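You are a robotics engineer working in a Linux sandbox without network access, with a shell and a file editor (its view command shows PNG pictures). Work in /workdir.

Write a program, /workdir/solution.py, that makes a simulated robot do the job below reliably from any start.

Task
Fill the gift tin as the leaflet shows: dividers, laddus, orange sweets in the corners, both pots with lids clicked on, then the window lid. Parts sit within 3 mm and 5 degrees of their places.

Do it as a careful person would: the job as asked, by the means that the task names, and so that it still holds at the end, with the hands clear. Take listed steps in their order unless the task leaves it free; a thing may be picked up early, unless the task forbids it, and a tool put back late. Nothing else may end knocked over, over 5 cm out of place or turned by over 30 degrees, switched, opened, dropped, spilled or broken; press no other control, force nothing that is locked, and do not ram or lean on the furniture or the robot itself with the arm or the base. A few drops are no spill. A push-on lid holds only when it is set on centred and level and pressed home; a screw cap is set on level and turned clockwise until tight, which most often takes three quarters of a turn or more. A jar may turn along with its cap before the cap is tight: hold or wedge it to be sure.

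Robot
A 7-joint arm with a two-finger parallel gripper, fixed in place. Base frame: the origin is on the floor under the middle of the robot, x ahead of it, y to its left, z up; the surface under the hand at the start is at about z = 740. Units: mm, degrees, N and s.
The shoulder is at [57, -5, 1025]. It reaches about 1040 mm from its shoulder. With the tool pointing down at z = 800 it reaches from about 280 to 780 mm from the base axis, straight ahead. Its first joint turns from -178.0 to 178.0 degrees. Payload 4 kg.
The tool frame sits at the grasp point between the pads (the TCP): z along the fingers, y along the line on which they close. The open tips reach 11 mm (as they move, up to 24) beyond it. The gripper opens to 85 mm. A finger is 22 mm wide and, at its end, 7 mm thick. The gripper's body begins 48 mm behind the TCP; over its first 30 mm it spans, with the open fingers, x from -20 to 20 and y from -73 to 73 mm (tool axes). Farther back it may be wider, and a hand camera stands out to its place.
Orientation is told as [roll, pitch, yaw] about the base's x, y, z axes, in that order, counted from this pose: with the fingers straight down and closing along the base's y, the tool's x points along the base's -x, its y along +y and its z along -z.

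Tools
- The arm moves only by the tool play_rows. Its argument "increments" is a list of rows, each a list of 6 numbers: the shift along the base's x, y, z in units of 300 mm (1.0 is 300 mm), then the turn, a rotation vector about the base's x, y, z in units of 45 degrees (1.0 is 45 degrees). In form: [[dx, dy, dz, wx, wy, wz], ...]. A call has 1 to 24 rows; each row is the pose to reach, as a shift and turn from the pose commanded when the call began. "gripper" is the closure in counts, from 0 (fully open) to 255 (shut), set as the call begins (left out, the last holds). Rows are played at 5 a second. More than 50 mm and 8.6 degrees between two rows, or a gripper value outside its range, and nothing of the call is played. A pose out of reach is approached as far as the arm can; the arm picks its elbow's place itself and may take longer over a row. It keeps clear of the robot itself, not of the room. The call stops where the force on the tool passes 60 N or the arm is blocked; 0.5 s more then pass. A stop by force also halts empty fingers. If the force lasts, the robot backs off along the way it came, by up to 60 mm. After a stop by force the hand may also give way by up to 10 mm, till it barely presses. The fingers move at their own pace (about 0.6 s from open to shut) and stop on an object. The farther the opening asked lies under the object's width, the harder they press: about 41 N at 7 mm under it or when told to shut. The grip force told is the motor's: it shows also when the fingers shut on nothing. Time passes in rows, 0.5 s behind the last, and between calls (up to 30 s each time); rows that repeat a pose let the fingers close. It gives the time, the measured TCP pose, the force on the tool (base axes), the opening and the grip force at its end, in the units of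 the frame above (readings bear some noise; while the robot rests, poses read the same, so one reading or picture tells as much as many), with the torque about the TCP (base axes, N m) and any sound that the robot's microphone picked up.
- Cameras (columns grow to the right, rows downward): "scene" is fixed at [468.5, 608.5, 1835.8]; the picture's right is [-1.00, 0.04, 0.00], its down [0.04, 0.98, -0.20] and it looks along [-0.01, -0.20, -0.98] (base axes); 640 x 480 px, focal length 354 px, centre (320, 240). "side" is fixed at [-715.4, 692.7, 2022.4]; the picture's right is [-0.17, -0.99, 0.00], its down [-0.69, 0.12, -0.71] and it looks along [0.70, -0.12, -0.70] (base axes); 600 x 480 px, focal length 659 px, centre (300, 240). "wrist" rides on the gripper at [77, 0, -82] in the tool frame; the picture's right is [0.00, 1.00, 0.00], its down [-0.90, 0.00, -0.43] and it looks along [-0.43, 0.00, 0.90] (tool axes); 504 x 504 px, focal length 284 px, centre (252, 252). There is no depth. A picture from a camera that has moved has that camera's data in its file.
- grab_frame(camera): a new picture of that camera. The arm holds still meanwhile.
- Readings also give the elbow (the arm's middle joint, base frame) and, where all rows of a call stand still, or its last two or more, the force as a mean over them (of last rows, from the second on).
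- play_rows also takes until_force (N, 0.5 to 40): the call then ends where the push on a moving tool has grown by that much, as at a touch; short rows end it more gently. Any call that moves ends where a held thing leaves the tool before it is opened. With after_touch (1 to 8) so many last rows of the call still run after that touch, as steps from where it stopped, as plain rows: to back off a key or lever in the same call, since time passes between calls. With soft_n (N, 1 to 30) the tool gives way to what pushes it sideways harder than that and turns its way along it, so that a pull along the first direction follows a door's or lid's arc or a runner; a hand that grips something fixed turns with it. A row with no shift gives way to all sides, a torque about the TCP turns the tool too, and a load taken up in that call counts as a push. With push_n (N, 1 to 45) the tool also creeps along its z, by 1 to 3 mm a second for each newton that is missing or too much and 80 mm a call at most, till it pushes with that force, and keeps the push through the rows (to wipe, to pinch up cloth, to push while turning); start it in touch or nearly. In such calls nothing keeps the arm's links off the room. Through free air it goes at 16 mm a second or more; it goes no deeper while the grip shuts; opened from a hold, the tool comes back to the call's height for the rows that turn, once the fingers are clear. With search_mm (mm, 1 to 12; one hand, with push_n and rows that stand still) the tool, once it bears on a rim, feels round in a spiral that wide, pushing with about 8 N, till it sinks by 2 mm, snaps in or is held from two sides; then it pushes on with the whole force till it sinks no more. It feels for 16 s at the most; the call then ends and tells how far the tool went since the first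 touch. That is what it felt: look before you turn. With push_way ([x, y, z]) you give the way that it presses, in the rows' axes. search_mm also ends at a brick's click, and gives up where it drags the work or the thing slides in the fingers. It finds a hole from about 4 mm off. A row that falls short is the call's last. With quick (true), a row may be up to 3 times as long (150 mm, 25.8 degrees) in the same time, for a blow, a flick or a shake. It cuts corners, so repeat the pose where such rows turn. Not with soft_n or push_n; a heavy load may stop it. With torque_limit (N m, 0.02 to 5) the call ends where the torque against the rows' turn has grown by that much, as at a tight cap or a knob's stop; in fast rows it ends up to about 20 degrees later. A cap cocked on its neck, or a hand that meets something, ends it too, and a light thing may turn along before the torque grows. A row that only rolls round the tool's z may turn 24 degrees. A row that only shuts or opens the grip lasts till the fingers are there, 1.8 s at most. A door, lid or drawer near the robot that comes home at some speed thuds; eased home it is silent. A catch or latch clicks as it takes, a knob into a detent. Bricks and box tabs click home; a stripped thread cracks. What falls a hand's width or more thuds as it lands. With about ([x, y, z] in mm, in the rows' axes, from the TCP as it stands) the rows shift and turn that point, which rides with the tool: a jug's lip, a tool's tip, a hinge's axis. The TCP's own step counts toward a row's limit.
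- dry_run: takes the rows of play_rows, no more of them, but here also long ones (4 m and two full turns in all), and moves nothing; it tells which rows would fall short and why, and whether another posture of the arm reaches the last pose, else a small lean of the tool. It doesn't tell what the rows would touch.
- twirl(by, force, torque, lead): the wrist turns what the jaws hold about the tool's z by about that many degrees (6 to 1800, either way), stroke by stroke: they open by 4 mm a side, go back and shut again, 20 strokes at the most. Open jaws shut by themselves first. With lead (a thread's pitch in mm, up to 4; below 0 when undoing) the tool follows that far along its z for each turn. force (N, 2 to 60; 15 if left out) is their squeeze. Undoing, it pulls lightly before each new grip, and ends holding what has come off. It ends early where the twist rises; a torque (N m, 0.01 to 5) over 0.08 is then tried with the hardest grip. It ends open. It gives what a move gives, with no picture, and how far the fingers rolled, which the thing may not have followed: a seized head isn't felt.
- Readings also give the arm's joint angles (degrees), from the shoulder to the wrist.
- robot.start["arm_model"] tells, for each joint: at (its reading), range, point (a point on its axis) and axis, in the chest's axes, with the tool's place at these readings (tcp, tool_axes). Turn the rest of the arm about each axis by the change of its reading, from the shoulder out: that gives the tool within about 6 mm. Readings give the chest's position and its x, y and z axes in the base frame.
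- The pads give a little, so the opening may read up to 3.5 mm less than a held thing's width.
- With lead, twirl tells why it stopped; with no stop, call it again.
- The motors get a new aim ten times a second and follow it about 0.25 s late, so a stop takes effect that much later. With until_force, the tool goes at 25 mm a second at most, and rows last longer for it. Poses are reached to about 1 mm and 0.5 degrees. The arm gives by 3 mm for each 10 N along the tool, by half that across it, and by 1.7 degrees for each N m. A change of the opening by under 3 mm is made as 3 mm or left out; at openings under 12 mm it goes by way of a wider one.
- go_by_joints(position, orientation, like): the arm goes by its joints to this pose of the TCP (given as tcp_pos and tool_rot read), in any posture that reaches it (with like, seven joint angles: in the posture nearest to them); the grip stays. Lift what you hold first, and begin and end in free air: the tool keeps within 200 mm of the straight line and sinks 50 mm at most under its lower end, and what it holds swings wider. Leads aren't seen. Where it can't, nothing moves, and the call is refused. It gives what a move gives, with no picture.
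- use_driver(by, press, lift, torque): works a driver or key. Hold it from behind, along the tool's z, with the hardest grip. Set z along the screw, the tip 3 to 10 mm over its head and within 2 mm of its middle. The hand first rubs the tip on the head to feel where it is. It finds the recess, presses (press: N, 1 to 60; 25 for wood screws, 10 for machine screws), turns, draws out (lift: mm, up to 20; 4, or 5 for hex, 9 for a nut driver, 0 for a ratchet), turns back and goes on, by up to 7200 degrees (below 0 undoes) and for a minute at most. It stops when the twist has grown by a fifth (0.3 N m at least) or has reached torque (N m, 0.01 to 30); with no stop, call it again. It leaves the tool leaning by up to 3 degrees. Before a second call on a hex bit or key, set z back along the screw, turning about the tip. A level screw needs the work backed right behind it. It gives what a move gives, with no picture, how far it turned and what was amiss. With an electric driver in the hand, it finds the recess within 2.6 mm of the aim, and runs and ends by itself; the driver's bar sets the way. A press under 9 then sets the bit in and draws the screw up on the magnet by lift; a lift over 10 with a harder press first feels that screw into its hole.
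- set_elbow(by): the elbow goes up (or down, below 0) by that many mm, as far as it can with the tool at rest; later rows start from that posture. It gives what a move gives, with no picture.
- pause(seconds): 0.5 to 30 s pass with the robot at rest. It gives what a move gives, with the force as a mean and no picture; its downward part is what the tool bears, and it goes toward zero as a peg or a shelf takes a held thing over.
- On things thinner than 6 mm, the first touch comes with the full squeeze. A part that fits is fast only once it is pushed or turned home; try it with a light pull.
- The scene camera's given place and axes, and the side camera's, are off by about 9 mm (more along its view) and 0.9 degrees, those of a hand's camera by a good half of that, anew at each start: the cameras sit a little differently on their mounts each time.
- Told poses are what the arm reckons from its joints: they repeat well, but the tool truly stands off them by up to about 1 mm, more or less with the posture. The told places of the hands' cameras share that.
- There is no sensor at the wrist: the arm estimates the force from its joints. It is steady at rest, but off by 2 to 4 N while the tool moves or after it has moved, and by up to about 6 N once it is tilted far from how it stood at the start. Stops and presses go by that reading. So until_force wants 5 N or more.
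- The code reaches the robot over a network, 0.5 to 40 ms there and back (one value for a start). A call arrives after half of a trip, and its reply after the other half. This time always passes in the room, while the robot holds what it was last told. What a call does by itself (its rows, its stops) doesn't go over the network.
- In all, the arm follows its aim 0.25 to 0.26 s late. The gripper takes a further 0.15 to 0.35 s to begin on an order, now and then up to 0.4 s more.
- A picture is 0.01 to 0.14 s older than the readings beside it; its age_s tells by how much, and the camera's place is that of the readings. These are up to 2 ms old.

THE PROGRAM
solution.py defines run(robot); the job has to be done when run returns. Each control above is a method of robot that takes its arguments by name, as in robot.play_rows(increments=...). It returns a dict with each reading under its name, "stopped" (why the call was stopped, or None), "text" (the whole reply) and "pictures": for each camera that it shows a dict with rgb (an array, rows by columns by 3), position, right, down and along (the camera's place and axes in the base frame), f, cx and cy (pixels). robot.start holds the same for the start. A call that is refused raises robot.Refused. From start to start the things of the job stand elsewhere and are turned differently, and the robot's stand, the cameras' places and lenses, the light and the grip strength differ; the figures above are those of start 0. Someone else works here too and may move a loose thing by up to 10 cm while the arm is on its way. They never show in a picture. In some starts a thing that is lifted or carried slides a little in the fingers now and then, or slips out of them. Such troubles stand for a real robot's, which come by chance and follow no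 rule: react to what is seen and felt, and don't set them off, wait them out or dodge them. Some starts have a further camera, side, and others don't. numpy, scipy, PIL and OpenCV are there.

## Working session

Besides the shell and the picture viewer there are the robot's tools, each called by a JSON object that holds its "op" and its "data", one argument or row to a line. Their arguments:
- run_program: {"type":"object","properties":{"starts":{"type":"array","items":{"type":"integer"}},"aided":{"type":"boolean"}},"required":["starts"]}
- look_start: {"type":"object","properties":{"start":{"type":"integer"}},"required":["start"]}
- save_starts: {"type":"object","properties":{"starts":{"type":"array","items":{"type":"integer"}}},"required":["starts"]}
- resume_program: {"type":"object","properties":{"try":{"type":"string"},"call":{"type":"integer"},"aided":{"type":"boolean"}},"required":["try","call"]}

Start 0 reads:
time: 0.0
tcp_pos: [450.0, 94.9, 1091.9]
tool_rot: [0.0, 0.0, 0.0]
contact_force: [0.0, 0.0, 0.0]
torque: [0.0, 0.0, 0.0]
finger_gap: 85.2
gripper_force: 0.0
joint angles: [-31.8, 25.4, -70.3, 82.7, 23.8, 88.4, 142.8]
elbow: [204.0, -100.1, 1407.9]
chest position: [0.1, -0.0, 1024.6]
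chest axes: [[1.0, 0.0002, 0.0], [-0.0002, 1.0, 0.0], [0.0, 0.0, 1.0]]
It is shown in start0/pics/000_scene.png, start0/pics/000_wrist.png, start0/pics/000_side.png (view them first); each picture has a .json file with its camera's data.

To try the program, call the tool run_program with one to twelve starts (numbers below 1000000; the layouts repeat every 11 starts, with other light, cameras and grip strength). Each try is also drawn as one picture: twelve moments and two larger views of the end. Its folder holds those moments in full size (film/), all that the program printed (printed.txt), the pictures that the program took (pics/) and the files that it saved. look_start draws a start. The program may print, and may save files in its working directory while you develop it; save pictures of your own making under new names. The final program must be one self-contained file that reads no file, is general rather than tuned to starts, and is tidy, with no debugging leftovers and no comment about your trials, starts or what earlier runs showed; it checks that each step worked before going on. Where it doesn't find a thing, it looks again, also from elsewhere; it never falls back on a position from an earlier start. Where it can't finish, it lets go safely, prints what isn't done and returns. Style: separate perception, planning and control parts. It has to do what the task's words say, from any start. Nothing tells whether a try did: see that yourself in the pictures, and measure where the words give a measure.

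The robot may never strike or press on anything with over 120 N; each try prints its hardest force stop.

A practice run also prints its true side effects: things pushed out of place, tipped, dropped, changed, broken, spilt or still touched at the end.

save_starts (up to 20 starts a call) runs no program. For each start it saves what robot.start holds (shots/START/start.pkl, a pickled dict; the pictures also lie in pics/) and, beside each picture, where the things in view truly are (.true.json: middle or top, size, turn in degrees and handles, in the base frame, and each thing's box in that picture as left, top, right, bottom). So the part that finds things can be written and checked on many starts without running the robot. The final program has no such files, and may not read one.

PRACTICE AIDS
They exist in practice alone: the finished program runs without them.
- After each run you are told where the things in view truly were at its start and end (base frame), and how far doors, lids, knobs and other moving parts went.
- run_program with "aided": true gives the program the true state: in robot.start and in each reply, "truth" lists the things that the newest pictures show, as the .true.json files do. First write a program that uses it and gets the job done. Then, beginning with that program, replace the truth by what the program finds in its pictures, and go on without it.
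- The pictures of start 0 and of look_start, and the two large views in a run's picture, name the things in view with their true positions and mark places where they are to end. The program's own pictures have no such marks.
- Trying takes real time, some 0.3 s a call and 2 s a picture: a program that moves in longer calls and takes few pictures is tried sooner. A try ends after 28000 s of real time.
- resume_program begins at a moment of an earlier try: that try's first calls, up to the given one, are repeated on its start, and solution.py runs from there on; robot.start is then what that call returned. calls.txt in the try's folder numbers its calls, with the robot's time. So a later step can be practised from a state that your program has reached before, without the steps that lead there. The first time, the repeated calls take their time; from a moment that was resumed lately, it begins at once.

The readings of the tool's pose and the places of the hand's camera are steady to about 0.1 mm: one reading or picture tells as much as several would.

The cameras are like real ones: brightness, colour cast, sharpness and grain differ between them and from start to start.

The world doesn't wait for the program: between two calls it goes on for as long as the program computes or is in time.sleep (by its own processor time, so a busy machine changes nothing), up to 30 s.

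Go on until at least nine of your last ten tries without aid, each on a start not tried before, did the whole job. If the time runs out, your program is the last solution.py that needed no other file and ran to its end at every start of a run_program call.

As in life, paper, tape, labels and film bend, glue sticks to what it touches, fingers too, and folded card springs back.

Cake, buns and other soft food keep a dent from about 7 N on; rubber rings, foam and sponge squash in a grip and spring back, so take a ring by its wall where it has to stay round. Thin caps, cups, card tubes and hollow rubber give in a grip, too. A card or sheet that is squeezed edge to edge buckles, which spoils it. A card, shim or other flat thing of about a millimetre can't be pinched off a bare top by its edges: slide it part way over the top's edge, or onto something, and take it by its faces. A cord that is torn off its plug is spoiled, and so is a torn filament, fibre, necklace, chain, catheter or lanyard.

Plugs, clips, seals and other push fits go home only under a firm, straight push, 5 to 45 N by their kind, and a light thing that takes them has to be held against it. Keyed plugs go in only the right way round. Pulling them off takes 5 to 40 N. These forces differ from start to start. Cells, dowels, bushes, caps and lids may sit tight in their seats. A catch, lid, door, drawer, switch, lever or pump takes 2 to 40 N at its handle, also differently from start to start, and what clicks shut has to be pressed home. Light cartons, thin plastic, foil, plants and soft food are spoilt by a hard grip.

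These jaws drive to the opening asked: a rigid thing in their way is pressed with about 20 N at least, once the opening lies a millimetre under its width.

```bash
cd /workdir; ls -laR . | head -50; cat start0/pics/*.json | head -150; nproc; free -g; python3 -c "import cv2, scipy, numpy; print(cv2.__version__, scipy.__version__, numpy.__version__)"; python3 --version; pip list 2>/dev/null
```

```text
.:
total 16
drwxr-xr-x  4 agent agent 4096 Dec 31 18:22 .
drwxr-xr-x 22 root  root  4096 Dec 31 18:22 ..
drwxr-xr-x  2 agent agent 4096 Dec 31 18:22 pics
drwxr-xr-x  3 agent agent 4096 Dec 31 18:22 start0

./pics:
total 8
drwxr-xr-x 2 agent agent 4096 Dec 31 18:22 .
drwxr-xr-x 4 agent agent 4096 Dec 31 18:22 ..

./start0:
total 12
drwxr-xr-x 3 agent agent 4096 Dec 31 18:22 .
drwxr-xr-x 4 agent agent 4096 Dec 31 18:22 ..
drwxr-xr-x 2 agent agent 4096 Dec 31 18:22 pics

./start0/pics:
total 1240
drwxr-xr-x 2 agent agent   4096 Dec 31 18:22 .
drwxr-xr-x 3 agent agent   4096 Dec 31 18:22 ..
-rw-r--r-- 1 agent agent    196 Jan  1  1970 000_scene.json
-rw-r--r-- 1 agent agent 515205 Jan  1  1970 000_scene.png
-rw-r--r-- 1 agent agent    197 Jan  1  1970 000_side.json
-rw-r--r-- 1 agent agent 422615 Jan  1  1970 000_side.png
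-rw-r--r-- 1 agent agent    194 Jan  1  1970 000_wrist.json
-rw-r--r-- 1 agent agent 305924 Jan  1  1970 000_wrist.png
{"position": [468.5, 608.5, 1835.8], "right": [-0.9993, 0.0368, 0.0], "down": [0.0361, 0.9798, -0.1968], "along": [-0.0072, -0.1967, -0.9804], "f": 354.0, "cx": 320.0, "cy": 240.0, "age_s": 0.117}{"position": [-715.4, 692.7, 2022.4], "right": [-0.1652, -0.9863, 0.0], "down": [-0.6901, 0.1156, -0.7144], "along": [0.7046, -0.118, -0.6997], "f": 659.4, "cx": 300.0, "cy": 240.0, "age_s": 0.127}{"position": [372.2, 94.3, 1173.0], "right": [0.0011, 1.0, -0.0002], "down": [0.9025, -0.0009, 0.4305], "along": [0.4305, -0.0006, -0.9025], "f": 283.8, "cx": 252.0, "cy": 252.0, "age_s": 0.124}2
               total        used        free      shared  buff/cache   available
Mem:               3           0           3           0           0           3
Swap:              0           0           0
4.12.0 1.16.1 2.3.5
Python 3.13.15
```

View /workdir/start0/pics/000_scene.png

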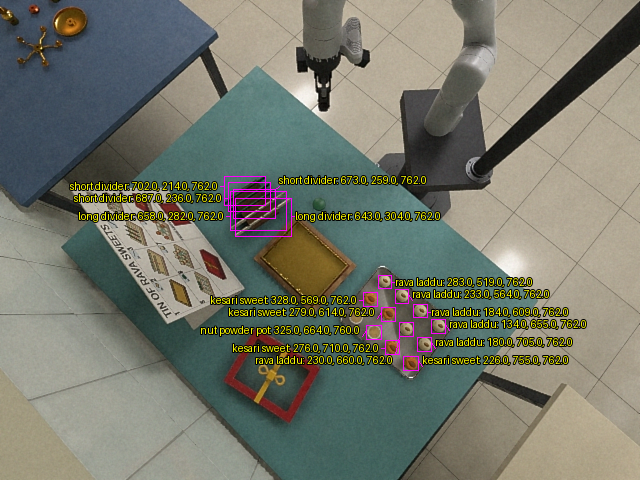

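View /workdir/start0/pics/000_wrist.png

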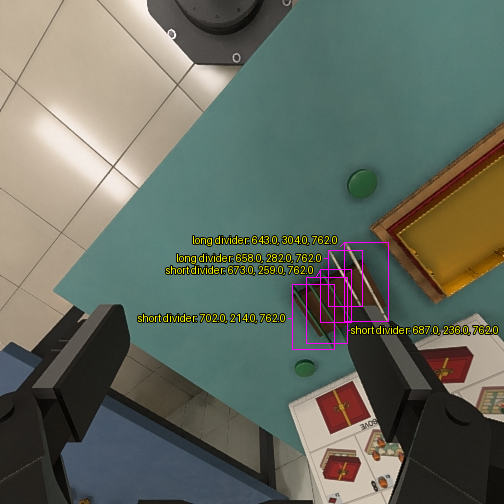

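View /workdir/start0/pics/000_side.png

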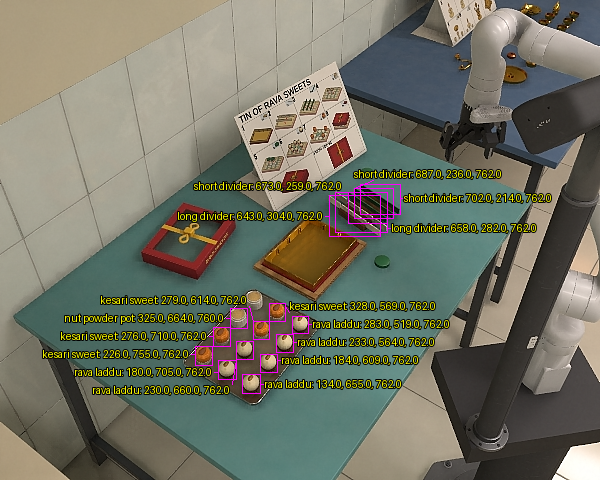

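{"op": "save_starts", "data": {
  "starts": [0,1,2,3,4,5,6,7,8,9,10,11,12,13,14,15,16,17,18,19]
}}

```text
shots/0: start.pkl, pics/000_scene.true.json, pics/000_wrist.true.json, pics/000_side.true.json
shots/1: start.pkl, pics/000_scene.true.json, pics/000_wrist.true.json, pics/000_side.true.json
shots/2: start.pkl, pics/000_scene.true.json, pics/000_wrist.true.json, pics/000_side.true.json
shots/3: start.pkl, pics/000_scene.true.json, pics/000_wrist.true.json, pics/000_side.true.json
shots/4: start.pkl, pics/000_scene.true.json, pics/000_wrist.true.json, pics/000_side.true.json
shots/5: start.pkl, pics/000_scene.true.json, pics/000_wrist.true.json, pics/000_side.true.json
shots/6: start.pkl, pics/000_scene.true.json, pics/000_wrist.true.json, pics/000_side.true.json
shots/7: start.pkl, pics/000_scene.true.json, pics/000_wrist.true.json, pics/000_side.true.json
shots/8: start.pkl, pics/000_scene.true.json, pics/000_wrist.true.json, pics/000_side.true.json
shots/9: start.pkl, pics/000_scene.true.json, pics/000_wrist.true.json, pics/000_side.true.json
shots/10: start.pkl, pics/000_scene.true.json, pics/000_wrist.true.json, pics/000_side.true.json
shots/11: start.pkl, pics/000_scene.true.json, pics/000_wrist.true.json, pics/000_side.true.json
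shots/12: start.pkl, pics/000_scene.true.json, pics/000_wrist.true.json, pics/000_side.true.json
shots/13: start.pkl, pics/000_scene.true.json, pics/000_wrist.true.json, pics/000_side.true.json
shots/14: start.pkl, pics/000_scene.true.json, pics/000_wrist.true.json, pics/000_side.true.json
shots/15: start.pkl, pics/000_scene.true.json, pics/000_wrist.true.json, pics/000_side.true.json
shots/16: start.pkl, pics/000_scene.true.json, pics/000_wrist.true.json, pics/000_side.true.json
shots/17: start.pkl, pics/000_scene.true.json, pics/000_wrist.true.json, pics/000_side.true.json
shots/18: start.pkl, pics/000_scene.true.json, pics/000_wrist.true.json, pics/000_side.true.json
shots/19: start.pkl, pics/000_scene.true.json, pics/000_wrist.true.json, pics/000_side.true.json
```

```bash
cd /workdir; ls -R shots | head -40; cat shots/0/pics/*scene.true.json
```

```text
shots:
0
1
10
11
12
13
14
15
16
17
18
19
2
3
4
5
6
7
8
9

shots/0:
pics
start.pkl

shots/0/pics:
000_scene.json
000_scene.png
000_scene.true.json
000_side.json
000_side.png
000_side.true.json
000_wrist.json
000_wrist.png
000_wrist.true.json

shots/1:
pics
start.pkl
{"time_s": 0.0, "things": [{"name": "long divider", "centre": [643.0, 304.0, 762.0], "size": [203.0, 3.0, 20.0], "yaw": 33.0, "tilt": 0, "foot_top_z": [752.0, 772.0], "box": [235, 198, 291, 236]}, {"name": "long divider", "centre": [658.0, 282.0, 762.0], "size": [203.0, 3.0, 20.0], "yaw": 33.0, "tilt": 0, "foot_top_z": [752.0, 772.0], "box": [230, 191, 286, 230]}, {"name": "short divider", "centre": [673.0, 259.0, 762.0], "size": [152.0, 3.0, 20.0], "yaw": 33.0, "tilt": 0, "foot_top_z": [752.0, 772.0], "box": [233, 189, 275, 218]}, {"name": "short divider", "centre": [687.0, 236.0, 762.0], "size": [152.0, 3.0, 20.0], "yaw": 33.0, "tilt": 0, "foot_top_z":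 [752.0, 772.0], "box": [228, 182, 270, 211]}, {"name": "short divider", "centre": [702.0, 214.0, 762.0], "size": [152.0, 3.0, 20.0], "yaw": 33.0, "tilt": 0, "foot_top_z": [752.0, 772.0], "box": [224, 176, 265, 205]}, {"name": "rava laddu", "centre": [134.0, 655.0, 762.0], "size": [38.0, 38.0, 37.0], "yaw": -42.0, "tilt": 0, "foot_top_z": [744.0, 781.0], "box": [431, 319, 445, 333]}, {"name": "rava laddu", "centre": [184.0, 609.0, 762.0], "size": [38.0, 38.0, 37.0], "yaw": -42.0, "tilt": 0, "foot_top_z": [744.0, 781.0], "box": [413, 304, 427, 317]}, {"name": "rava laddu", "centre": [233.0, 564.0, 762.0], "size": [38.0, 38.0, 37.0], "yaw": -42.0, "tilt": 0, "foot_top_z": [744.0, 781.0], "box": [395, 289, 408, 303]}, {"name": "rava laddu", "centre": [283.0, 519.0, 762.0], "size": [38.0, 38.0, 37.0], "yaw": -42.0, "tilt": 0, "foot_top_z": [744.0, 781.0], "box": [378, 275, 391, 288]}, {"name": "rava laddu", "centre": [180.0, 705.0, 762.0], "size": [38.0, 38.0, 37.0], "yaw": -42.0, "tilt": 0, "foot_top_z": [744.0, 781.0], "box": [417, 337, 431, 351]}, {"name": "rava laddu", "centre": [230.0, 660.0, 762.0], "size": [38.0, 38.0, 37.0], "yaw": -42.0, "tilt": 0, "foot_top_z": [744.0, 781.0], "box": [399, 322, 413, 336]}, {"name": "kesari sweet", "centre": [279.0, 614.0, 762.0], "size": [38.0, 38.0, 37.0], "yaw": -42.0, "tilt": 0, "foot_top_z": [744.0, 781.0], "box": [381, 307, 395, 321]}, {"name": "kesari sweet", "centre": [328.0, 569.0, 762.0], "size": [38.0, 38.0, 37.0], "yaw": -42.0, "tilt": 0, "foot_top_z": [744.0, 781.0], "box": [363, 292, 377, 306]}, {"name": "kesari sweet", "centre": [226.0, 755.0, 762.0], "size": [38.0, 38.0, 37.0], "yaw": -42.0, "tilt": 0, "foot_top_z": [744.0, 781.0], "box": [403, 356, 418, 370]}, {"name": "kesari sweet", "centre": [276.0, 710.0, 762.0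], "size": [38.0, 38.0, 37.0], "yaw": -42.0, "tilt": 0, "foot_top_z": [744.0, 781.0], "box": [385, 340, 399, 354]}, {"name": "nut powder pot", "centre": [325.0, 664.0, 760.0], "size": [40.0, 40.0, 32.0], "yaw": -42.0, "tilt": 0, "foot_top_z": [744.0, 776.0], "box": [366, 325, 381, 339]}]}
```

```bash
cd /workdir; cat > show.py <<'E'
import pickle,json,sys
d=pickle.load(open('shots/0/start.pkl','rb'))
for k,v in d.items():
    if k=='pictures':
        for c,p in v.items(): print(c,{a:(b if a!='rgb' else b.shape) for a,b in p.items()})
    else: print(k,':',v)
for s in range(20):
    d=pickle.load(open(f'shots/{s}/start.pkl','rb'))
    print('==',s,d['tcp_pos'],d['tool_rot'],list(d['pictures']),[ (p['position'],p['f'],p['rgb'].shape) for p in d['pictures'].values()])
    for c in ['scene','wrist','side']:
        t=json.load(open(f'shots/{s}/pics/000_{c}.true.json'))
        print(c,len(t['things']),[k for k in t if k!='things'], sorted(set(x['name'] for x in t['things'])))
E
python3 show.py
```

```text
stopped : None
text : time: 0.0
tcp_pos: [450.0, 94.9, 1091.9]
tool_rot: [0.0, 0.0, 0.0]
contact_force: [0.0, 0.0, 0.0]
torque: [0.0, 0.0, 0.0]
finger_gap: 85.2
gripper_force: 0.0
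joint angles: [-31.8, 25.4, -70.3, 82.7, 23.8, 88.4, 142.8]
elbow: [204.0, -100.1, 1407.9]
chest position: [0.1, -0.0, 1024.6]
chest axes: [[1.0, 0.0002, 0.0], [-0.0002, 1.0, 0.0], [0.0, 0.0, 1.0]]
time : 0.0
tcp_pos : [450.0, 94.9, 1091.9]
tool_rot : [0.0, 0.0, 0.0]
contact_force : [0.0, 0.0, 0.0]
torque : [0.0, 0.0, 0.0]
finger_gap : 85.2
gripper_force : 0.0
joint angles : [-31.8, 25.4, -70.3, 82.7, 23.8, 88.4, 142.8]
elbow : [204.0, -100.1, 1407.9]
chest position : [0.1, -0.0, 1024.6]
chest axes : [[1.0, 0.0002, 0.0], [-0.0002, 1.0, 0.0], [0.0, 0.0, 1.0]]
scene {'position': array([ 468.5,  608.5, 1835.8]), 'right': array([-0.9993,  0.0368,  0.    ]), 'down': array([ 0.0361,  0.9798, -0.1968]), 'along': array([-0.0072, -0.1967, -0.9804]), 'f': 354.0, 'cx': 320.0, 'cy': 240.0, 'age_s': 0.117, 'rgb': (480, 640, 3)}
wrist {'position': array([ 372.2,   94.3, 1173. ]), 'right': array([ 1.1e-03,  1.0e+00, -2.0e-04]), 'down': array([ 9.025e-01, -9.000e-04,  4.305e-01]), 'along': array([ 4.305e-01, -6.000e-04, -9.025e-01]), 'f': 283.8, 'cx': 252.0, 'cy': 252.0, 'age_s': 0.124, 'rgb': (504, 504, 3)}
side {'position': array([-715.4,  692.7, 2022.4]), 'right': array([-0.1652, -0.9863,  0.    ]), 'down': array([-0.6901,  0.1156, -0.7144]), 'along': array([ 0.7046, -0.118 , -0.6997]), 'f': 659.4, 'cx': 300.0, 'cy': 240.0, 'age_s': 0.127, 'rgb': (480, 600, 3)}
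arm_model : {'at': [-31.82, 25.38, -70.3, 82.66, 23.8, 88.39, 142.75], 'range': [[-175.0, 175.0], [-126.0, 126.0], [-175.0, 175.0], [2.0, 145.0], [-175.0, 175.0], [-117.0, 117.0], [-175.0, 175.0]], 'point': [[60.0, 0.0, -128.4], [57.2, -4.6, 0.0], [130.4, -57.5, 190.1], [203.6, -100.4, 382.7], [365.9, 30.4, 379.5], [450.1, 94.7, 376.5], [450.0, 94.8, 209.1]], 'axis': [[0.0, 0.0, 1.0], [0.5273, 0.8497, 0.0], [-0.3642, 0.226, -0.9035], [-0.5449, 0.735, 0.4035], [-0.7956, -0.6051, 0.0279], [-0.6054, 0.7959, 0.0001], [-0.0002, -0.0003, 1.0]], 'slides': [False, False, False, False, False, False, False], 'tcp': [450.0, 94.9, 67.0], 'tool_axes': [[-1.0, -0.0001, -0.0002], [-0.0001, 1.0, 0.0003], [0.0002, 0.0003, -1.0]]}
== 0 [450.0, 94.9, 1091.9] [0.0, 0.0, 0.0] ['scene', 'wrist', 'side'] [(array([ 468.5,  608.5, 1835.8]), 354.0, (480, 640, 3)), (array([ 372.2,   94.3, 1173. ]), 283.8, (504, 504, 3)), (array([-715.4,  692.7, 2022.4]), 659.4, (480, 600, 3))]
scene 16 ['time_s'] ['kesari sweet', 'long divider', 'nut powder pot', 'rava laddu', 'short divider']
wrist 16 ['time_s'] ['kesari sweet', 'long divider', 'nut powder pot', 'rava laddu', 'short divider']
side 16 ['time_s'] ['kesari sweet', 'long divider', 'nut powder pot', 'rava laddu', 'short divider']
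== 1 [527.9, 128.3, 1004.4] [0.0, 0.0, 0.0] ['scene', 'wrist', 'side'] [(array([ 780.9, -333.3, 1837.9]), 405.4, (480, 640, 3)), (array([ 452.5,  128.7, 1081.5]), 283.8, (504, 504, 3)), (array([ 322.2, -791. , 1965.4]), 659.4, (480, 600, 3))]
scene 16 ['time_s'] ['kesari sweet', 'long divider', 'nut powder pot', 'rava laddu', 'short divider']
wrist 16 ['time_s'] ['kesari sweet', 'long divider', 'nut powder pot', 'rava laddu', 'short divider']
side 16 ['time_s'] ['kesari sweet', 'long divider', 'nut powder pot', 'rava laddu', 'short divider']
== 2 [450.0, 94.6, 1091.7] [0.0, 0.0, 0.0] ['scene', 'wrist', 'side'] [(array([ 352.7, -393.5, 1828.1]), 504.6, (480, 640, 3)), (array([ 373.2,   95.6, 1173. ]), 283.8, (504, 504, 3)), (array([   95.7, -1085.6,  1754. ]), 642.4, (480, 600, 3))]
scene 16 ['time_s'] ['kesari sweet', 'long divider', 'nut powder pot', 'rava laddu', 'short divider']
wrist 16 ['time_s'] ['kesari sweet', 'long divider', 'nut powder pot', 'rava laddu', 'short divider']
side 16 ['time_s'] ['kesari sweet', 'long divider', 'nut powder pot', 'rava laddu', 'short divider']
== 3 [460.8, 7.2, 1029.6] [0.0, -0.1, -0.4] ['scene', 'wrist', 'side'] [(array([ 677.6,  -51.6, 1876.7]), 400.6, (480, 640, 3)), (array([ 383.5,    8.6, 1110.9]), 283.8, (504, 504, 3)), (array([ 222.2, -783.6, 1404.7]), 469.9, (480, 600, 3))]
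scene 16 ['time_s'] ['kesari sweet', 'long divider', 'nut powder pot', 'rava laddu', 'short divider']
wrist 16 ['time_s'] ['kesari sweet', 'long divider', 'nut powder pot', 'rava laddu', 'short divider']
side 16 ['time_s'] ['kesari sweet', 'long divider', 'nut powder pot', 'rava laddu', 'short divider']
== 4 [-49.8, 457.1, 997.0] [0.0, 0.0, 0.0] ['scene', 'wrist', 'side'] [(array([ 321.9,  301.7, 1823.7]), 529.2, (480, 640, 3)), (array([-125.8,  456.7, 1078.3]), 283.8, (504, 504, 3)), (array([ 677.9, -229.1, 1401.2]), 470.0, (480, 600, 3))]
scene 16 ['time_s'] ['kesari sweet', 'long divider', 'nut powder pot', 'rava laddu', 'short divider']
wrist 16 ['time_s'] ['kesari sweet', 'long divider', 'nut powder pot', 'rava laddu', 'short divider']
side 16 ['time_s'] ['kesari sweet', 'long divider', 'nut powder pot', 'rava laddu', 'short divider']
== 5 [177.1, 424.4, 1041.5] [0.0, 0.0, 0.0] ['scene', 'wrist', 'side'] [(array([ 617.8,  -12.3, 1861.7]), 425.0, (480, 640, 3)), (array([ 101.1,  425.1, 1122.9]), 283.8, (504, 504, 3)), (array([ 780.7, -484.2, 1442.5]), 474.9, (480, 600, 3))]
scene 16 ['time_s'] ['kesari sweet', 'long divider', 'nut powder pot', 'rava laddu', 'short divider']
wrist 16 ['time_s'] ['kesari sweet', 'long divider', 'nut powder pot', 'rava laddu', 'short divider']
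side 16 ['time_s'] ['kesari sweet', 'long divider', 'nut powder pot', 'rava laddu', 'short divider']
== 6 [442.0, 124.5, 1079.5] [-0.1, 0.1, 0.0] ['scene', 'wrist', 'side'] [(array([ 890.2, -147. , 1857.3]), 445.2, (480, 640, 3)), (array([ 364.5,  124.8, 1160.7]), 283.8, (504, 504, 3)), (array([ 344.8, -776.4, 1581.3]), 472.4, (480, 600, 3))]
scene 16 ['time_s'] ['kesari sweet', 'long divider', 'nut powder pot', 'rava laddu', 'short divider']
wrist 16 ['time_s'] ['kesari sweet', 'long divider', 'nut powder pot', 'rava laddu', 'short divider']
side 16 ['time_s'] ['kesari sweet', 'long divider', 'nut powder pot', 'rava laddu', 'short divider']
== 7 [498.7, -216.2, 1038.9] [0.0, 0.0, -0.1] ['scene', 'wrist', 'side'] [(array([ 683.7,  -96.9, 1906. ]), 395.1, (480, 640, 3)), (array([ 421.3, -215. , 1119.9]), 283.8, (504, 504, 3)), (array([ 530.8, -777.3, 1731.6]), 517.9, (480, 600, 3))]
scene 16 ['time_s'] ['kesari sweet', 'long divider', 'nut powder pot', 'rava laddu', 'short divider']
wrist 16 ['time_s'] ['kesari sweet', 'long divider', 'nut powder pot', 'rava laddu', 'short divider']
side 16 ['time_s'] ['kesari sweet', 'long divider', 'nut powder pot', 'rava laddu', 'short divider']
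== 8 [428.1, -319.4, 1002.6] [0.0, 0.0, 0.0] ['scene', 'wrist', 'side'] [(array([ 360.1,  -18.8, 1835.2]), 481.6, (480, 640, 3)), (array([ 350.7, -319.4, 1083.9]), 283.8, (504, 504, 3)), (array([ -89.6,  720.8, 1580.6]), 659.4, (480, 600, 3))]
scene 16 ['time_s'] ['kesari sweet', 'long divider', 'nut powder pot', 'rava laddu', 'short divider']
wrist 16 ['time_s'] ['kesari sweet', 'long divider', 'nut powder pot', 'rava laddu', 'short divider']
side 16 ['time_s'] ['kesari sweet', 'long divider', 'nut powder pot', 'rava laddu', 'short divider']
== 9 [344.2, 377.4, 1018.6] [0.0, 0.0, 0.0] ['scene', 'wrist', 'side'] [(array([ 270.3,  263.7, 1830.6]), 526.2, (480, 640, 3)), (array([ 266.2,  377. , 1099.9]), 283.8, (504, 504, 3)), (array([ 934.2, -249.6, 1478.1]), 512.4, (480, 600, 3))]
scene 16 ['time_s'] ['kesari sweet', 'long divider', 'nut powder pot', 'rava laddu', 'short divider']
wrist 16 ['time_s'] ['kesari sweet', 'long divider', 'nut powder pot', 'rava laddu', 'short divider']
side 16 ['time_s'] ['kesari sweet', 'long divider', 'nut powder pot', 'rava laddu', 'short divider']
== 10 [487.9, -54.1, 1084.0] [0.0, 0.0, 0.0] ['scene', 'wrist', 'side'] [(array([ 858.9, -451.7, 1855.1]), 413.3, (480, 640, 3)), (array([ 411.5,  -53.4, 1165.2]), 283.8, (504, 504, 3)), (array([ 374.6, -982.3, 1510.3]), 477.5, (480, 600, 3))]
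scene 16 ['time_s'] ['kesari sweet', 'long divider', 'nut powder pot', 'rava laddu', 'short divider']
wrist 16 ['time_s'] ['kesari sweet', 'long divider', 'nut powder pot', 'rava laddu', 'short divider']
side 16 ['time_s'] ['kesari sweet', 'long divider', 'nut powder pot', 'rava laddu', 'short divider']
== 11 [298.8, 349.4, 1040.8] [0.0, 0.0, 0.0] ['scene', 'wrist', 'side'] [(array([ 305.2,  338.2, 1812.4]), 500.3, (480, 640, 3)), (array([ 221.7,  348.6, 1122.1]), 283.8, (504, 504, 3)), (array([ 622.2, -223. , 1534.4]), 468.1, (480, 600, 3))]
scene 16 ['time_s'] ['kesari sweet', 'long divider', 'nut powder pot', 'rava laddu', 'short divider']
wrist 16 ['time_s'] ['kesari sweet', 'long divider', 'nut powder pot', 'rava laddu', 'short divider']
side 16 ['time_s'] ['kesari sweet', 'long divider', 'nut powder pot', 'rava laddu', 'short divider']
== 12 [537.3, 78.1, 1015.2] [0.0, 0.1, 0.0] ['scene', 'wrist', 'side'] [(array([ 625. , -251.5, 1840.5]), 512.3, (480, 640, 3)), (array([ 459.4,   78. , 1096.6]), 283.8, (504, 504, 3)), (array([ 330.2, -772.8, 1506.6]), 487.9, (480, 600, 3))]
scene 16 ['time_s'] ['kesari sweet', 'long divider', 'nut powder pot', 'rava laddu', 'short divider']
wrist 16 ['time_s'] ['kesari sweet', 'long divider', 'nut powder pot', 'rava laddu', 'short divider']
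side 16 ['time_s'] ['kesari sweet', 'long divider', 'nut powder pot', 'rava laddu', 'short divider']
== 13 [405.4, 193.1, 1079.5] [0.0, -0.1, 0.0] ['scene', 'wrist', 'side'] [(array([ 731.8, -345.1, 1891.3]), 344.5, (480, 640, 3)), (array([ 329.3,  194. , 1160.5]), 283.8, (504, 504, 3)), (array([  288.3, -1033.4,  1905.2]), 659.4, (480, 600, 3))]
scene 16 ['time_s'] ['kesari sweet', 'long divider', 'nut powder pot', 'rava laddu', 'short divider']
wrist 16 ['time_s'] ['kesari sweet', 'long divider', 'nut powder pot', 'rava laddu', 'short divider']
side 16 ['time_s'] ['kesari sweet', 'long divider', 'nut powder pot', 'rava laddu', 'short divider']
== 14 [497.6, -30.2, 998.1] [0.0, 0.0, 0.1] ['scene', 'wrist', 'side'] [(array([ 769.6,  -85.8, 1874.9]), 468.0, (480, 640, 3)), (array([ 420.7,  -29.7, 1079.4]), 283.8, (504, 504, 3)), (array([ 339.7, -834.5, 1435.1]), 507.1, (480, 600, 3))]
scene 16 ['time_s'] ['kesari sweet', 'long divider', 'nut powder pot', 'rava laddu', 'short divider']
wrist 16 ['time_s'] ['kesari sweet', 'long divider', 'nut powder pot', 'rava laddu', 'short divider']
side 16 ['time_s'] ['kesari sweet', 'long divider', 'nut powder pot', 'rava laddu', 'short divider']
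== 15 [316.5, 333.5, 1036.6] [0.0, 0.0, 0.0] ['scene', 'wrist', 'side'] [(array([ 146.9,  543.9, 1816.7]), 382.7, (480, 640, 3)), (array([ 238.9,  334.4, 1117.7]), 283.8, (504, 504, 3)), (array([-574.3,  809.3, 1685.7]), 659.4, (480, 600, 3))]
scene 16 ['time_s'] ['kesari sweet', 'long divider', 'nut powder pot', 'rava laddu', 'short divider']
wrist 16 ['time_s'] ['kesari sweet', 'long divider', 'nut powder pot', 'rava laddu', 'short divider']
side 16 ['time_s'] ['kesari sweet', 'long divider', 'nut powder pot', 'rava laddu', 'short divider']
== 16 [509.9, -9.3, 1003.5] [0.0, 0.0, -0.1] ['scene', 'wrist', 'side'] [(array([ 327.4,  104.5, 1863.1]), 591.2, (480, 640, 3)), (array([ 433. ,   -9.9, 1085. ]), 283.8, (504, 504, 3)), (array([ 964. , -177.3, 1694.1]), 561.9, (480, 600, 3))]
scene 16 ['time_s'] ['kesari sweet', 'long divider', 'nut powder pot', 'rava laddu', 'short divider']
wrist 16 ['time_s'] ['kesari sweet', 'long divider', 'nut powder pot', 'rava laddu', 'short divider']
side 16 ['time_s'] ['kesari sweet', 'long divider', 'nut powder pot', 'rava laddu', 'short divider']
== 17 [479.2, 87.1, 1023.6] [0.0, 0.0, 0.0] ['scene', 'wrist', 'side'] [(array([ 702. , -203.5, 1884.4]), 423.8, (480, 640, 3)), (array([ 402.4,   88.3, 1105. ]), 283.8, (504, 504, 3)), (array([ 297.6, -642.4, 1668. ]), 448.7, (480, 600, 3))]
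scene 16 ['time_s'] ['kesari sweet', 'long divider', 'nut powder pot', 'rava laddu', 'short divider']
wrist 16 ['time_s'] ['kesari sweet', 'long divider', 'nut powder pot', 'rava laddu', 'short divider']
side 16 ['time_s'] ['kesari sweet', 'long divider', 'nut powder pot', 'rava laddu', 'short divider']
== 18 [472.9, 267.2, 1023.2] [0.0, 0.0, 0.0] ['scene', 'wrist', 'side'] [(array([ 367.4, -172.2, 1858.4]), 459.1, (480, 640, 3)), (array([ 397. ,  268.1, 1104.4]), 283.8, (504, 504, 3)), (array([ 304.1, -916.8, 2005.6]), 648.9, (480, 600, 3))]
scene 16 ['time_s'] ['kesari sweet', 'long divider', 'nut powder pot', 'rava laddu', 'short divider']
wrist 16 ['time_s'] ['kesari sweet', 'long divider', 'nut powder pot', 'rava laddu', 'short divider']
side 16 ['time_s'] ['kesari sweet', 'long divider', 'nut powder pot', 'rava laddu', 'short divider']
== 19 [508.2, -193.0, 1008.9] [0.0, 0.0, 0.0] ['scene', 'wrist', 'side'] [(array([ 831.1, -334.1, 1858.1]), 400.4, (480, 640, 3)), (array([ 431.4, -192.2, 1090. ]), 283.8, (504, 504, 3)), (array([ 141.1,  421.8, 1515.5]), 491.4, (480, 600, 3))]
scene 16 ['time_s'] ['kesari sweet', 'long divider', 'nut powder pot', 'rava laddu', 'short divider']
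wrist 16 ['time_s'] ['kesari sweet', 'long divider', 'nut powder pot', 'rava laddu', 'short divider']
side 16 ['time_s'] ['kesari sweet', 'long divider', 'nut powder pot', 'rava laddu', 'short divider']
```

```bash
cd /workdir; python3 -c "
from PIL import Image
ims=[Image.open(f'shots/{s}/pics/000_scene.png') for s in range(12)]
for k in range(2):
  W=Image.new('RGB',(640*3,480*2))
  for i in range(6): W.paste(ims[k*6+i],(640*(i%3),480*(i//3)))
  W.save(f'/tmp/sc{k}.png')
"
```

```text
(no output)
```

View /tmp/sc0.png

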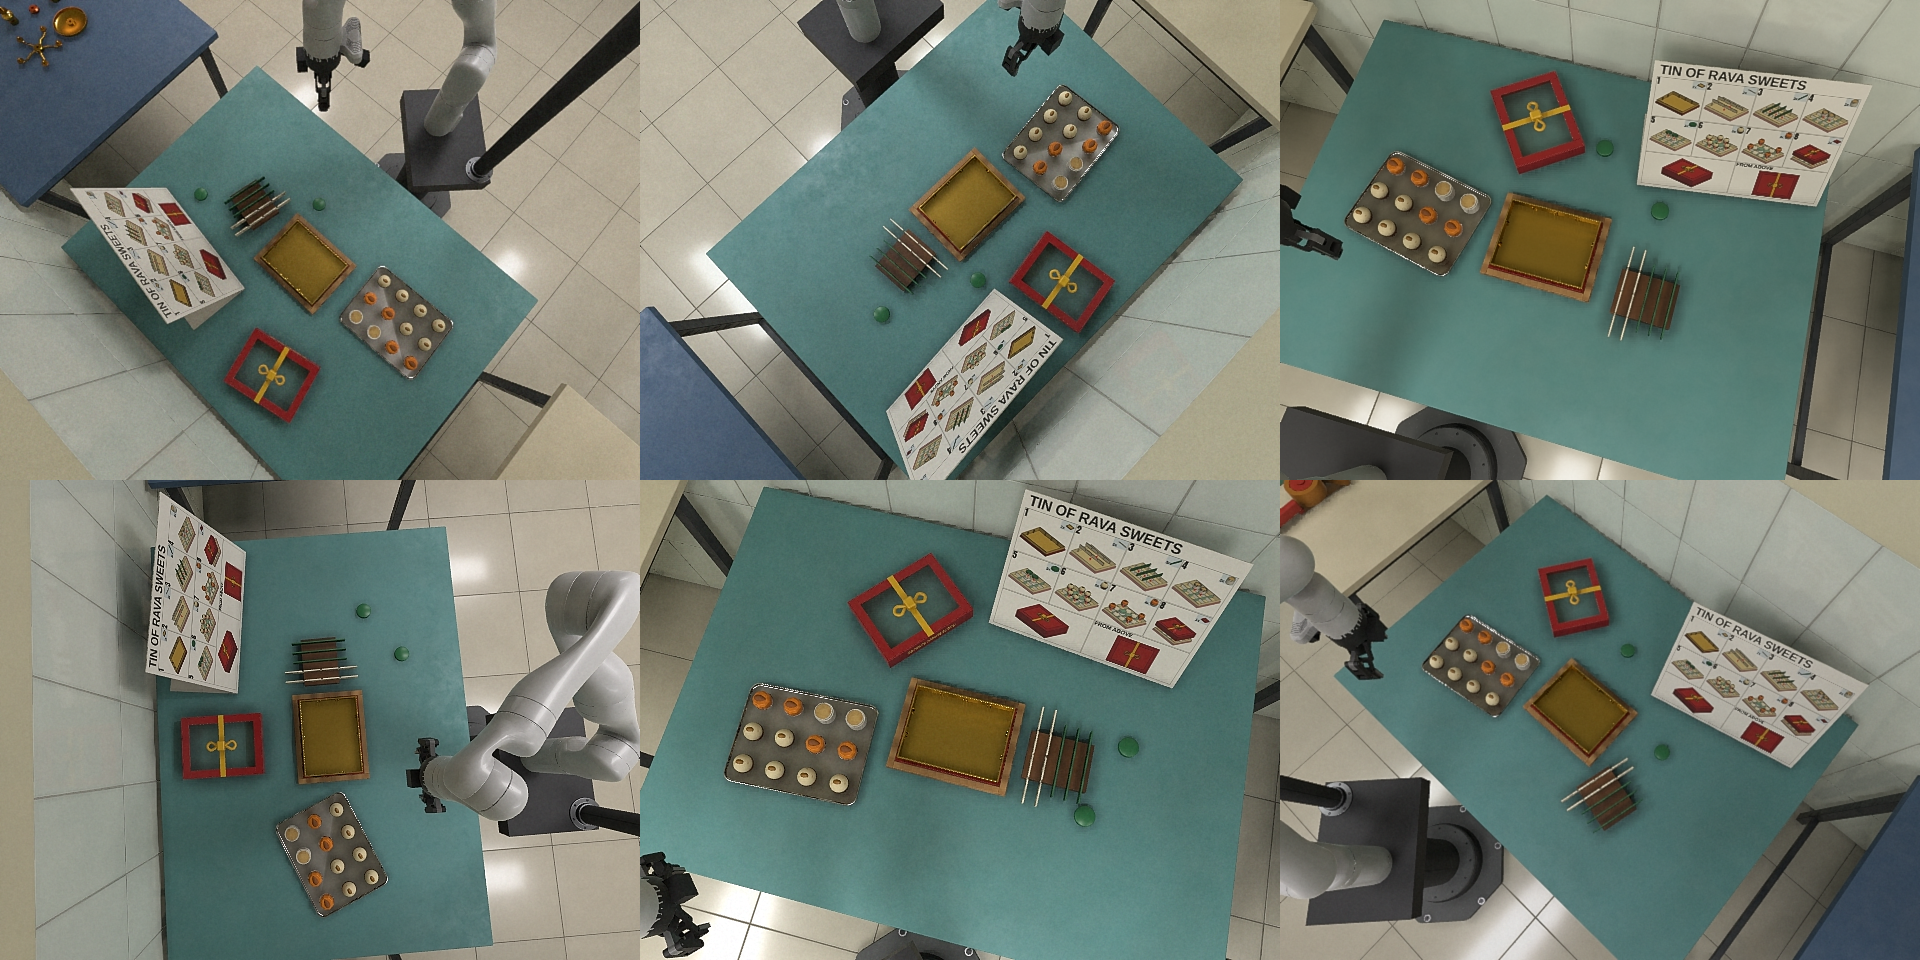

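View /tmp/sc1.png

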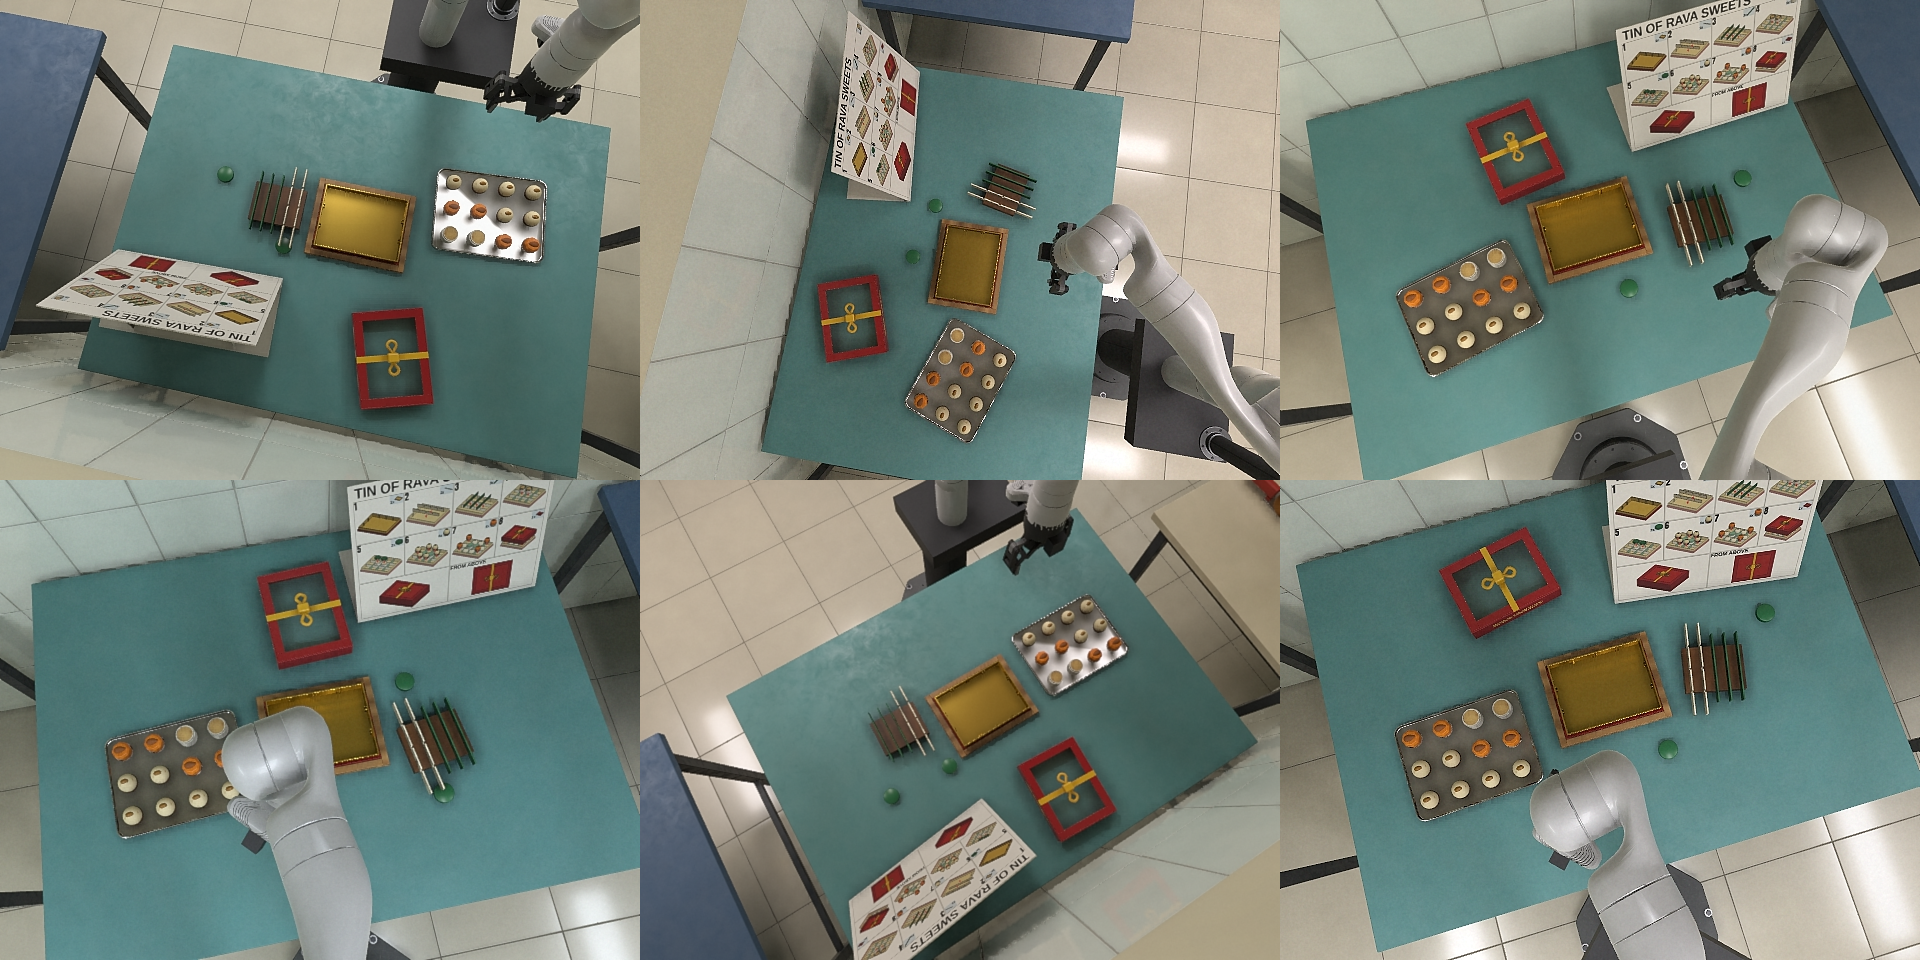

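```bash
cd /workdir; mkdir -p dev; cat > dev/base.py <<'E'
import numpy as np, cv2, pickle
from scipy.spatial.transform import Rotation as Rot
R0=np.diag([-1.,1.,-1.])
def rot_of(rpy): return Rot.from_euler('xyz',rpy,degrees=True).as_matrix()@R0
class Arm:
    def __init__(s,robot):
        s.r=robot; s.last=robot.start
        s.p=np.array(robot.start['tcp_pos'],float); s.R=rot_of(robot.start['tool_rot']); s.n=0
    def go(s,p,R=None,step=45,rstep=8,**kw):
        p=np.array(p,float); R=s.R if R is None else R
        while True:
            d=p-s.p; w=Rot.from_matrix(R@s.R.T).as_rotvec(degrees=True)
            n=max(1,int(np.ceil(max(np.linalg.norm(d)/step,np.linalg.norm(w)/rstep))))
            m=min(n,24)
            rows=[list(d*(i+1)/n/300)+list(w*(i+1)/n/45) for i in range(m)]
            s.last=s.r.play_rows(increments=[[float(x) for x in r] for r in rows],**kw)
            s.p=s.p+d*m/n; s.R=Rot.from_rotvec(w*m/n,degrees=True).as_matrix()@s.R
            if s.last['stopped']:
                print('STOP',s.last['text']); s.p=np.array(s.last['tcp_pos']); s.R=rot_of(s.last['tool_rot']); return s.last
            if m==n: return s.last
    def shot(s,name,cam='wrist'):
        o=s.r.grab_frame(camera=cam)
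        pickle.dump(o,open(f'{name}.pkl','wb'))
        return o
def ray(pic,uv):
    d=pic['right']*(uv[0]-pic['cx'])/pic['f']+pic['down']*(uv[1]-pic['cy'])/pic['f']+pic['along']
    return d
def hit(pic,uv,z):
    d=ray(pic,uv); return pic['position']+d*(z-pic['position'][2])/d[2]
E
cat > /tmp/a.py <<'E'
import sys; sys.path.insert(0,'dev')
from base import *
d=pickle.load(open('shots/4/start.pkl','rb'))
p=d['pictures']['scene']
for n,uv,z in [('tin',(316,256),745),('lid',(270,128),770),('cap1',(488,266),745),('cap2',(444,335),745),('rack',(420,280),760),('tray',(163,265),750),('leafBL',(350,142),740),('leafBR',(532,207),740)]:
    print(n,hit(p,uv,z).round())
E
python3 /tmp/a.py; cat shots/4/pics/000_scene.true.json
```

```text
tin [437. 507. 745.]
lid [496. 797. 770.]
cap1 [731. 304. 745.]
cap2 [573. 234. 745.]
rack [590. 352. 760.]
tray [156. 654. 750.]
leafBL [636. 690. 740.]
leafBR [889. 359. 740.]
{"time_s": 0.0, "things": [{"name": "long divider", "centre": [559.0, 402.0, 762.0], "size": [203.0, 3.0, 20.0], "yaw": 45.0, "tilt": 0, "foot_top_z": [752.0, 772.0], "box": [381, 227, 404, 323]}, {"name": "long divider", "centre": [578.0, 383.0, 762.0], "size": [203.0, 3.0, 20.0], "yaw": 45.0, "tilt": 0, "foot_top_z": [752.0, 772.0], "box": [394, 230, 417, 327]}, {"name": "short divider", "centre": [597.0, 364.0, 762.0], "size": [152.0, 3.0, 20.0], "yaw": 45.0, "tilt": 0, "foot_top_z": [752.0, 772.0], "box": [410, 244, 427, 318]}, {"name": "short divider", "centre": [617.0, 345.0, 762.0], "size": [152.0, 3.0, 20.0], "yaw": 45.0, "tilt": 0, "foot_top_z": [752.0, 772.0], "box": [423, 248, 440, 321]}, {"name": "short divider", "centre": [636.0, 326.0, 762.0], "size": [152.0, 3.0, 20.0], "yaw": 45.0, "tilt": 0, "foot_top_z": [752.0, 772.0], "box": [436, 251, 453, 324]}, {"name":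 "rava laddu", "centre": [45.0, 689.0, 762.0], "size": [38.0, 38.0, 37.0], "yaw": -43.0, "tilt": 0, "foot_top_z": [744.0, 781.0], "box": [93, 274, 114, 293]}, {"name": "rava laddu", "centre": [95.0, 644.0, 762.0], "size": [38.0, 38.0, 37.0], "yaw": -43.0, "tilt": 0, "foot_top_z": [744.0, 781.0], "box": [125, 281, 146, 300]}, {"name": "rava laddu", "centre": [144.0, 598.0, 762.0], "size": [38.0, 38.0, 37.0], "yaw": -43.0, "tilt": 0, "foot_top_z": [744.0, 781.0], "box": [157, 287, 177, 307]}, {"name": "rava laddu", "centre": [193.0, 553.0, 762.0], "size": [38.0, 38.0, 37.0], "yaw": -43.0, "tilt": 0, "foot_top_z": [744.0, 781.0], "box": [190, 294, 209, 314]}, {"name": "rava laddu", "centre": [91.0, 739.0, 762.0], "size": [38.0, 38.0, 37.0], "yaw": -43.0, "tilt": 0, "foot_top_z": [744.0, 781.0], "box": [103, 243, 124, 261]}, {"name": "rava laddu", "centre": [141.0, 694.0, 762.0], "size": [38.0, 38.0, 37.0], "yaw": -43.0, "tilt": 0, "foot_top_z": [744.0, 781.0], "box": [135, 249, 155, 268]}, {"name": "kesari sweet", "centre": [190.0, 648.0, 762.0], "size": [38.0, 38.0, 37.0], "yaw": -43.0, "tilt": 0, "foot_top_z": [744.0, 781.0], "box": [166, 255, 186, 274]}, {"name": "kesari sweet", "centre": [239.0, 603.0, 762.0], "size": [38.0, 38.0, 37.0], "yaw": -43.0, "tilt": 0, "foot_top_z": [744.0, 781.0], "box": [198, 261, 218, 281]}, {"name": "kesari sweet", "centre": [137.0, 789.0, 762.0], "size": [38.0, 38.0, 37.0], "yaw": -43.0, "tilt": 0, "foot_top_z": [744.0, 781.0], "box": [113, 211, 133, 230]}, {"name": "kesari sweet", "centre": [187.0, 744.0, 762.0], "size": [38.0, 38.0, 37.0], "yaw": -43.0, "tilt": 0, "foot_top_z": [744.0, 781.0], "box": [144, 217, 164, 236]}, {"name": "nut powder pot", "centre": [236.0, 699.0, 760.0], "size": [40.0, 40.0, 32.0], "yaw": -43.0, "tilt": 0, "foot_top_z":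 [744.0, 776.0], "box": [174, 223, 196, 244]}]}
```

{"op": "look_start", "data": {
  "start": 4
}}

```text
time: 0.0
tcp_pos: [-49.8, 457.1, 997.0]
tool_rot: [0.0, 0.0, 0.0]
contact_force: [0.0, 0.0, 0.0]
torque: [0.0, 0.0, 0.0]
finger_gap: 85.1
gripper_force: 0.1
joint angles: [95.1, 25.0, -12.5, 84.3, 5.5, 71.3, 71.8]
elbow: [50.1, 176.0, 1407.2]
chest position: [-0.1, 0.2, 1024.9]
chest axes: [[1.0, 0.0002, 0.0], [-0.0002, 1.0, 0.0], [0.0, 0.0, 1.0]]
pictures: runs/002_start4/pics/000_scene.png, runs/002_start4/pics/000_wrist.png, runs/002_start4/pics/000_side.png
```

```bash
cd /workdir; cat >> dev/base.py <<'E'
CAM_P=np.array([77.,0,-82]); CAM_A=np.array([-0.4305,0,0.9025])
def tool_R(yaw,lean=0,roll=0):
    return Rot.from_euler('z',yaw,degrees=True).as_matrix()@Rot.from_euler('y',-lean,degrees=True).as_matrix()@Rot.from_euler('x',roll,degrees=True).as_matrix()@R0
def view_pose(target,dist,yaw,lean=0):
    R=tool_R(yaw,lean)
    cam=np.array(target,float)-R@CAM_A*dist
    return cam-R@CAM_P,R
E
cat > dev/ex1.py <<'E'
def run(robot):
    a=Arm(robot)
    def look(name,t,d,yaw,lean):
        p,R=view_pose(t,d,yaw,lean)
        o=a.go(p,R); print(name,p.round(),o['tcp_pos'],o['tool_rot'],o['joint angles'],list(o.get('pictures',{})))
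        return a.shot(name)
    look('tray',(156,654,750),260,70,-10)
    look('tray2',(213,650,760),170,70,0)
    look('tin',(437,507,745),230,47,-20)
    look('tin2',(437,507,745),200,47,10)
    look('lid',(496,797,770),260,58,20)
    look('lid2',(496,797,770),190,58,35)
    a.go([400,450,1000],tool_R(40,20))
    look('leaf',(800,560,860),300,40,35)
    look('leafL',(740,640,900),190,40,35)
    look('leafR',(860,480,900),190,35,35)
    look('leafLb',(725,620,820),190,40,35)
    look('leafRb',(840,470,820),190,35,35)
    look('rack',(597,364,762),220,45,-10)
    look('rack2',(597,364,762),200,-45,15)
    look('cap',(573,234,745),160,20,0)
    o=look('cap2',(573,234,745),170,20,25)
    print(o['text']); print(o.get('truth'))
E
cat dev/base.py dev/ex1.py > solution.py
```

```text
(no output)
```

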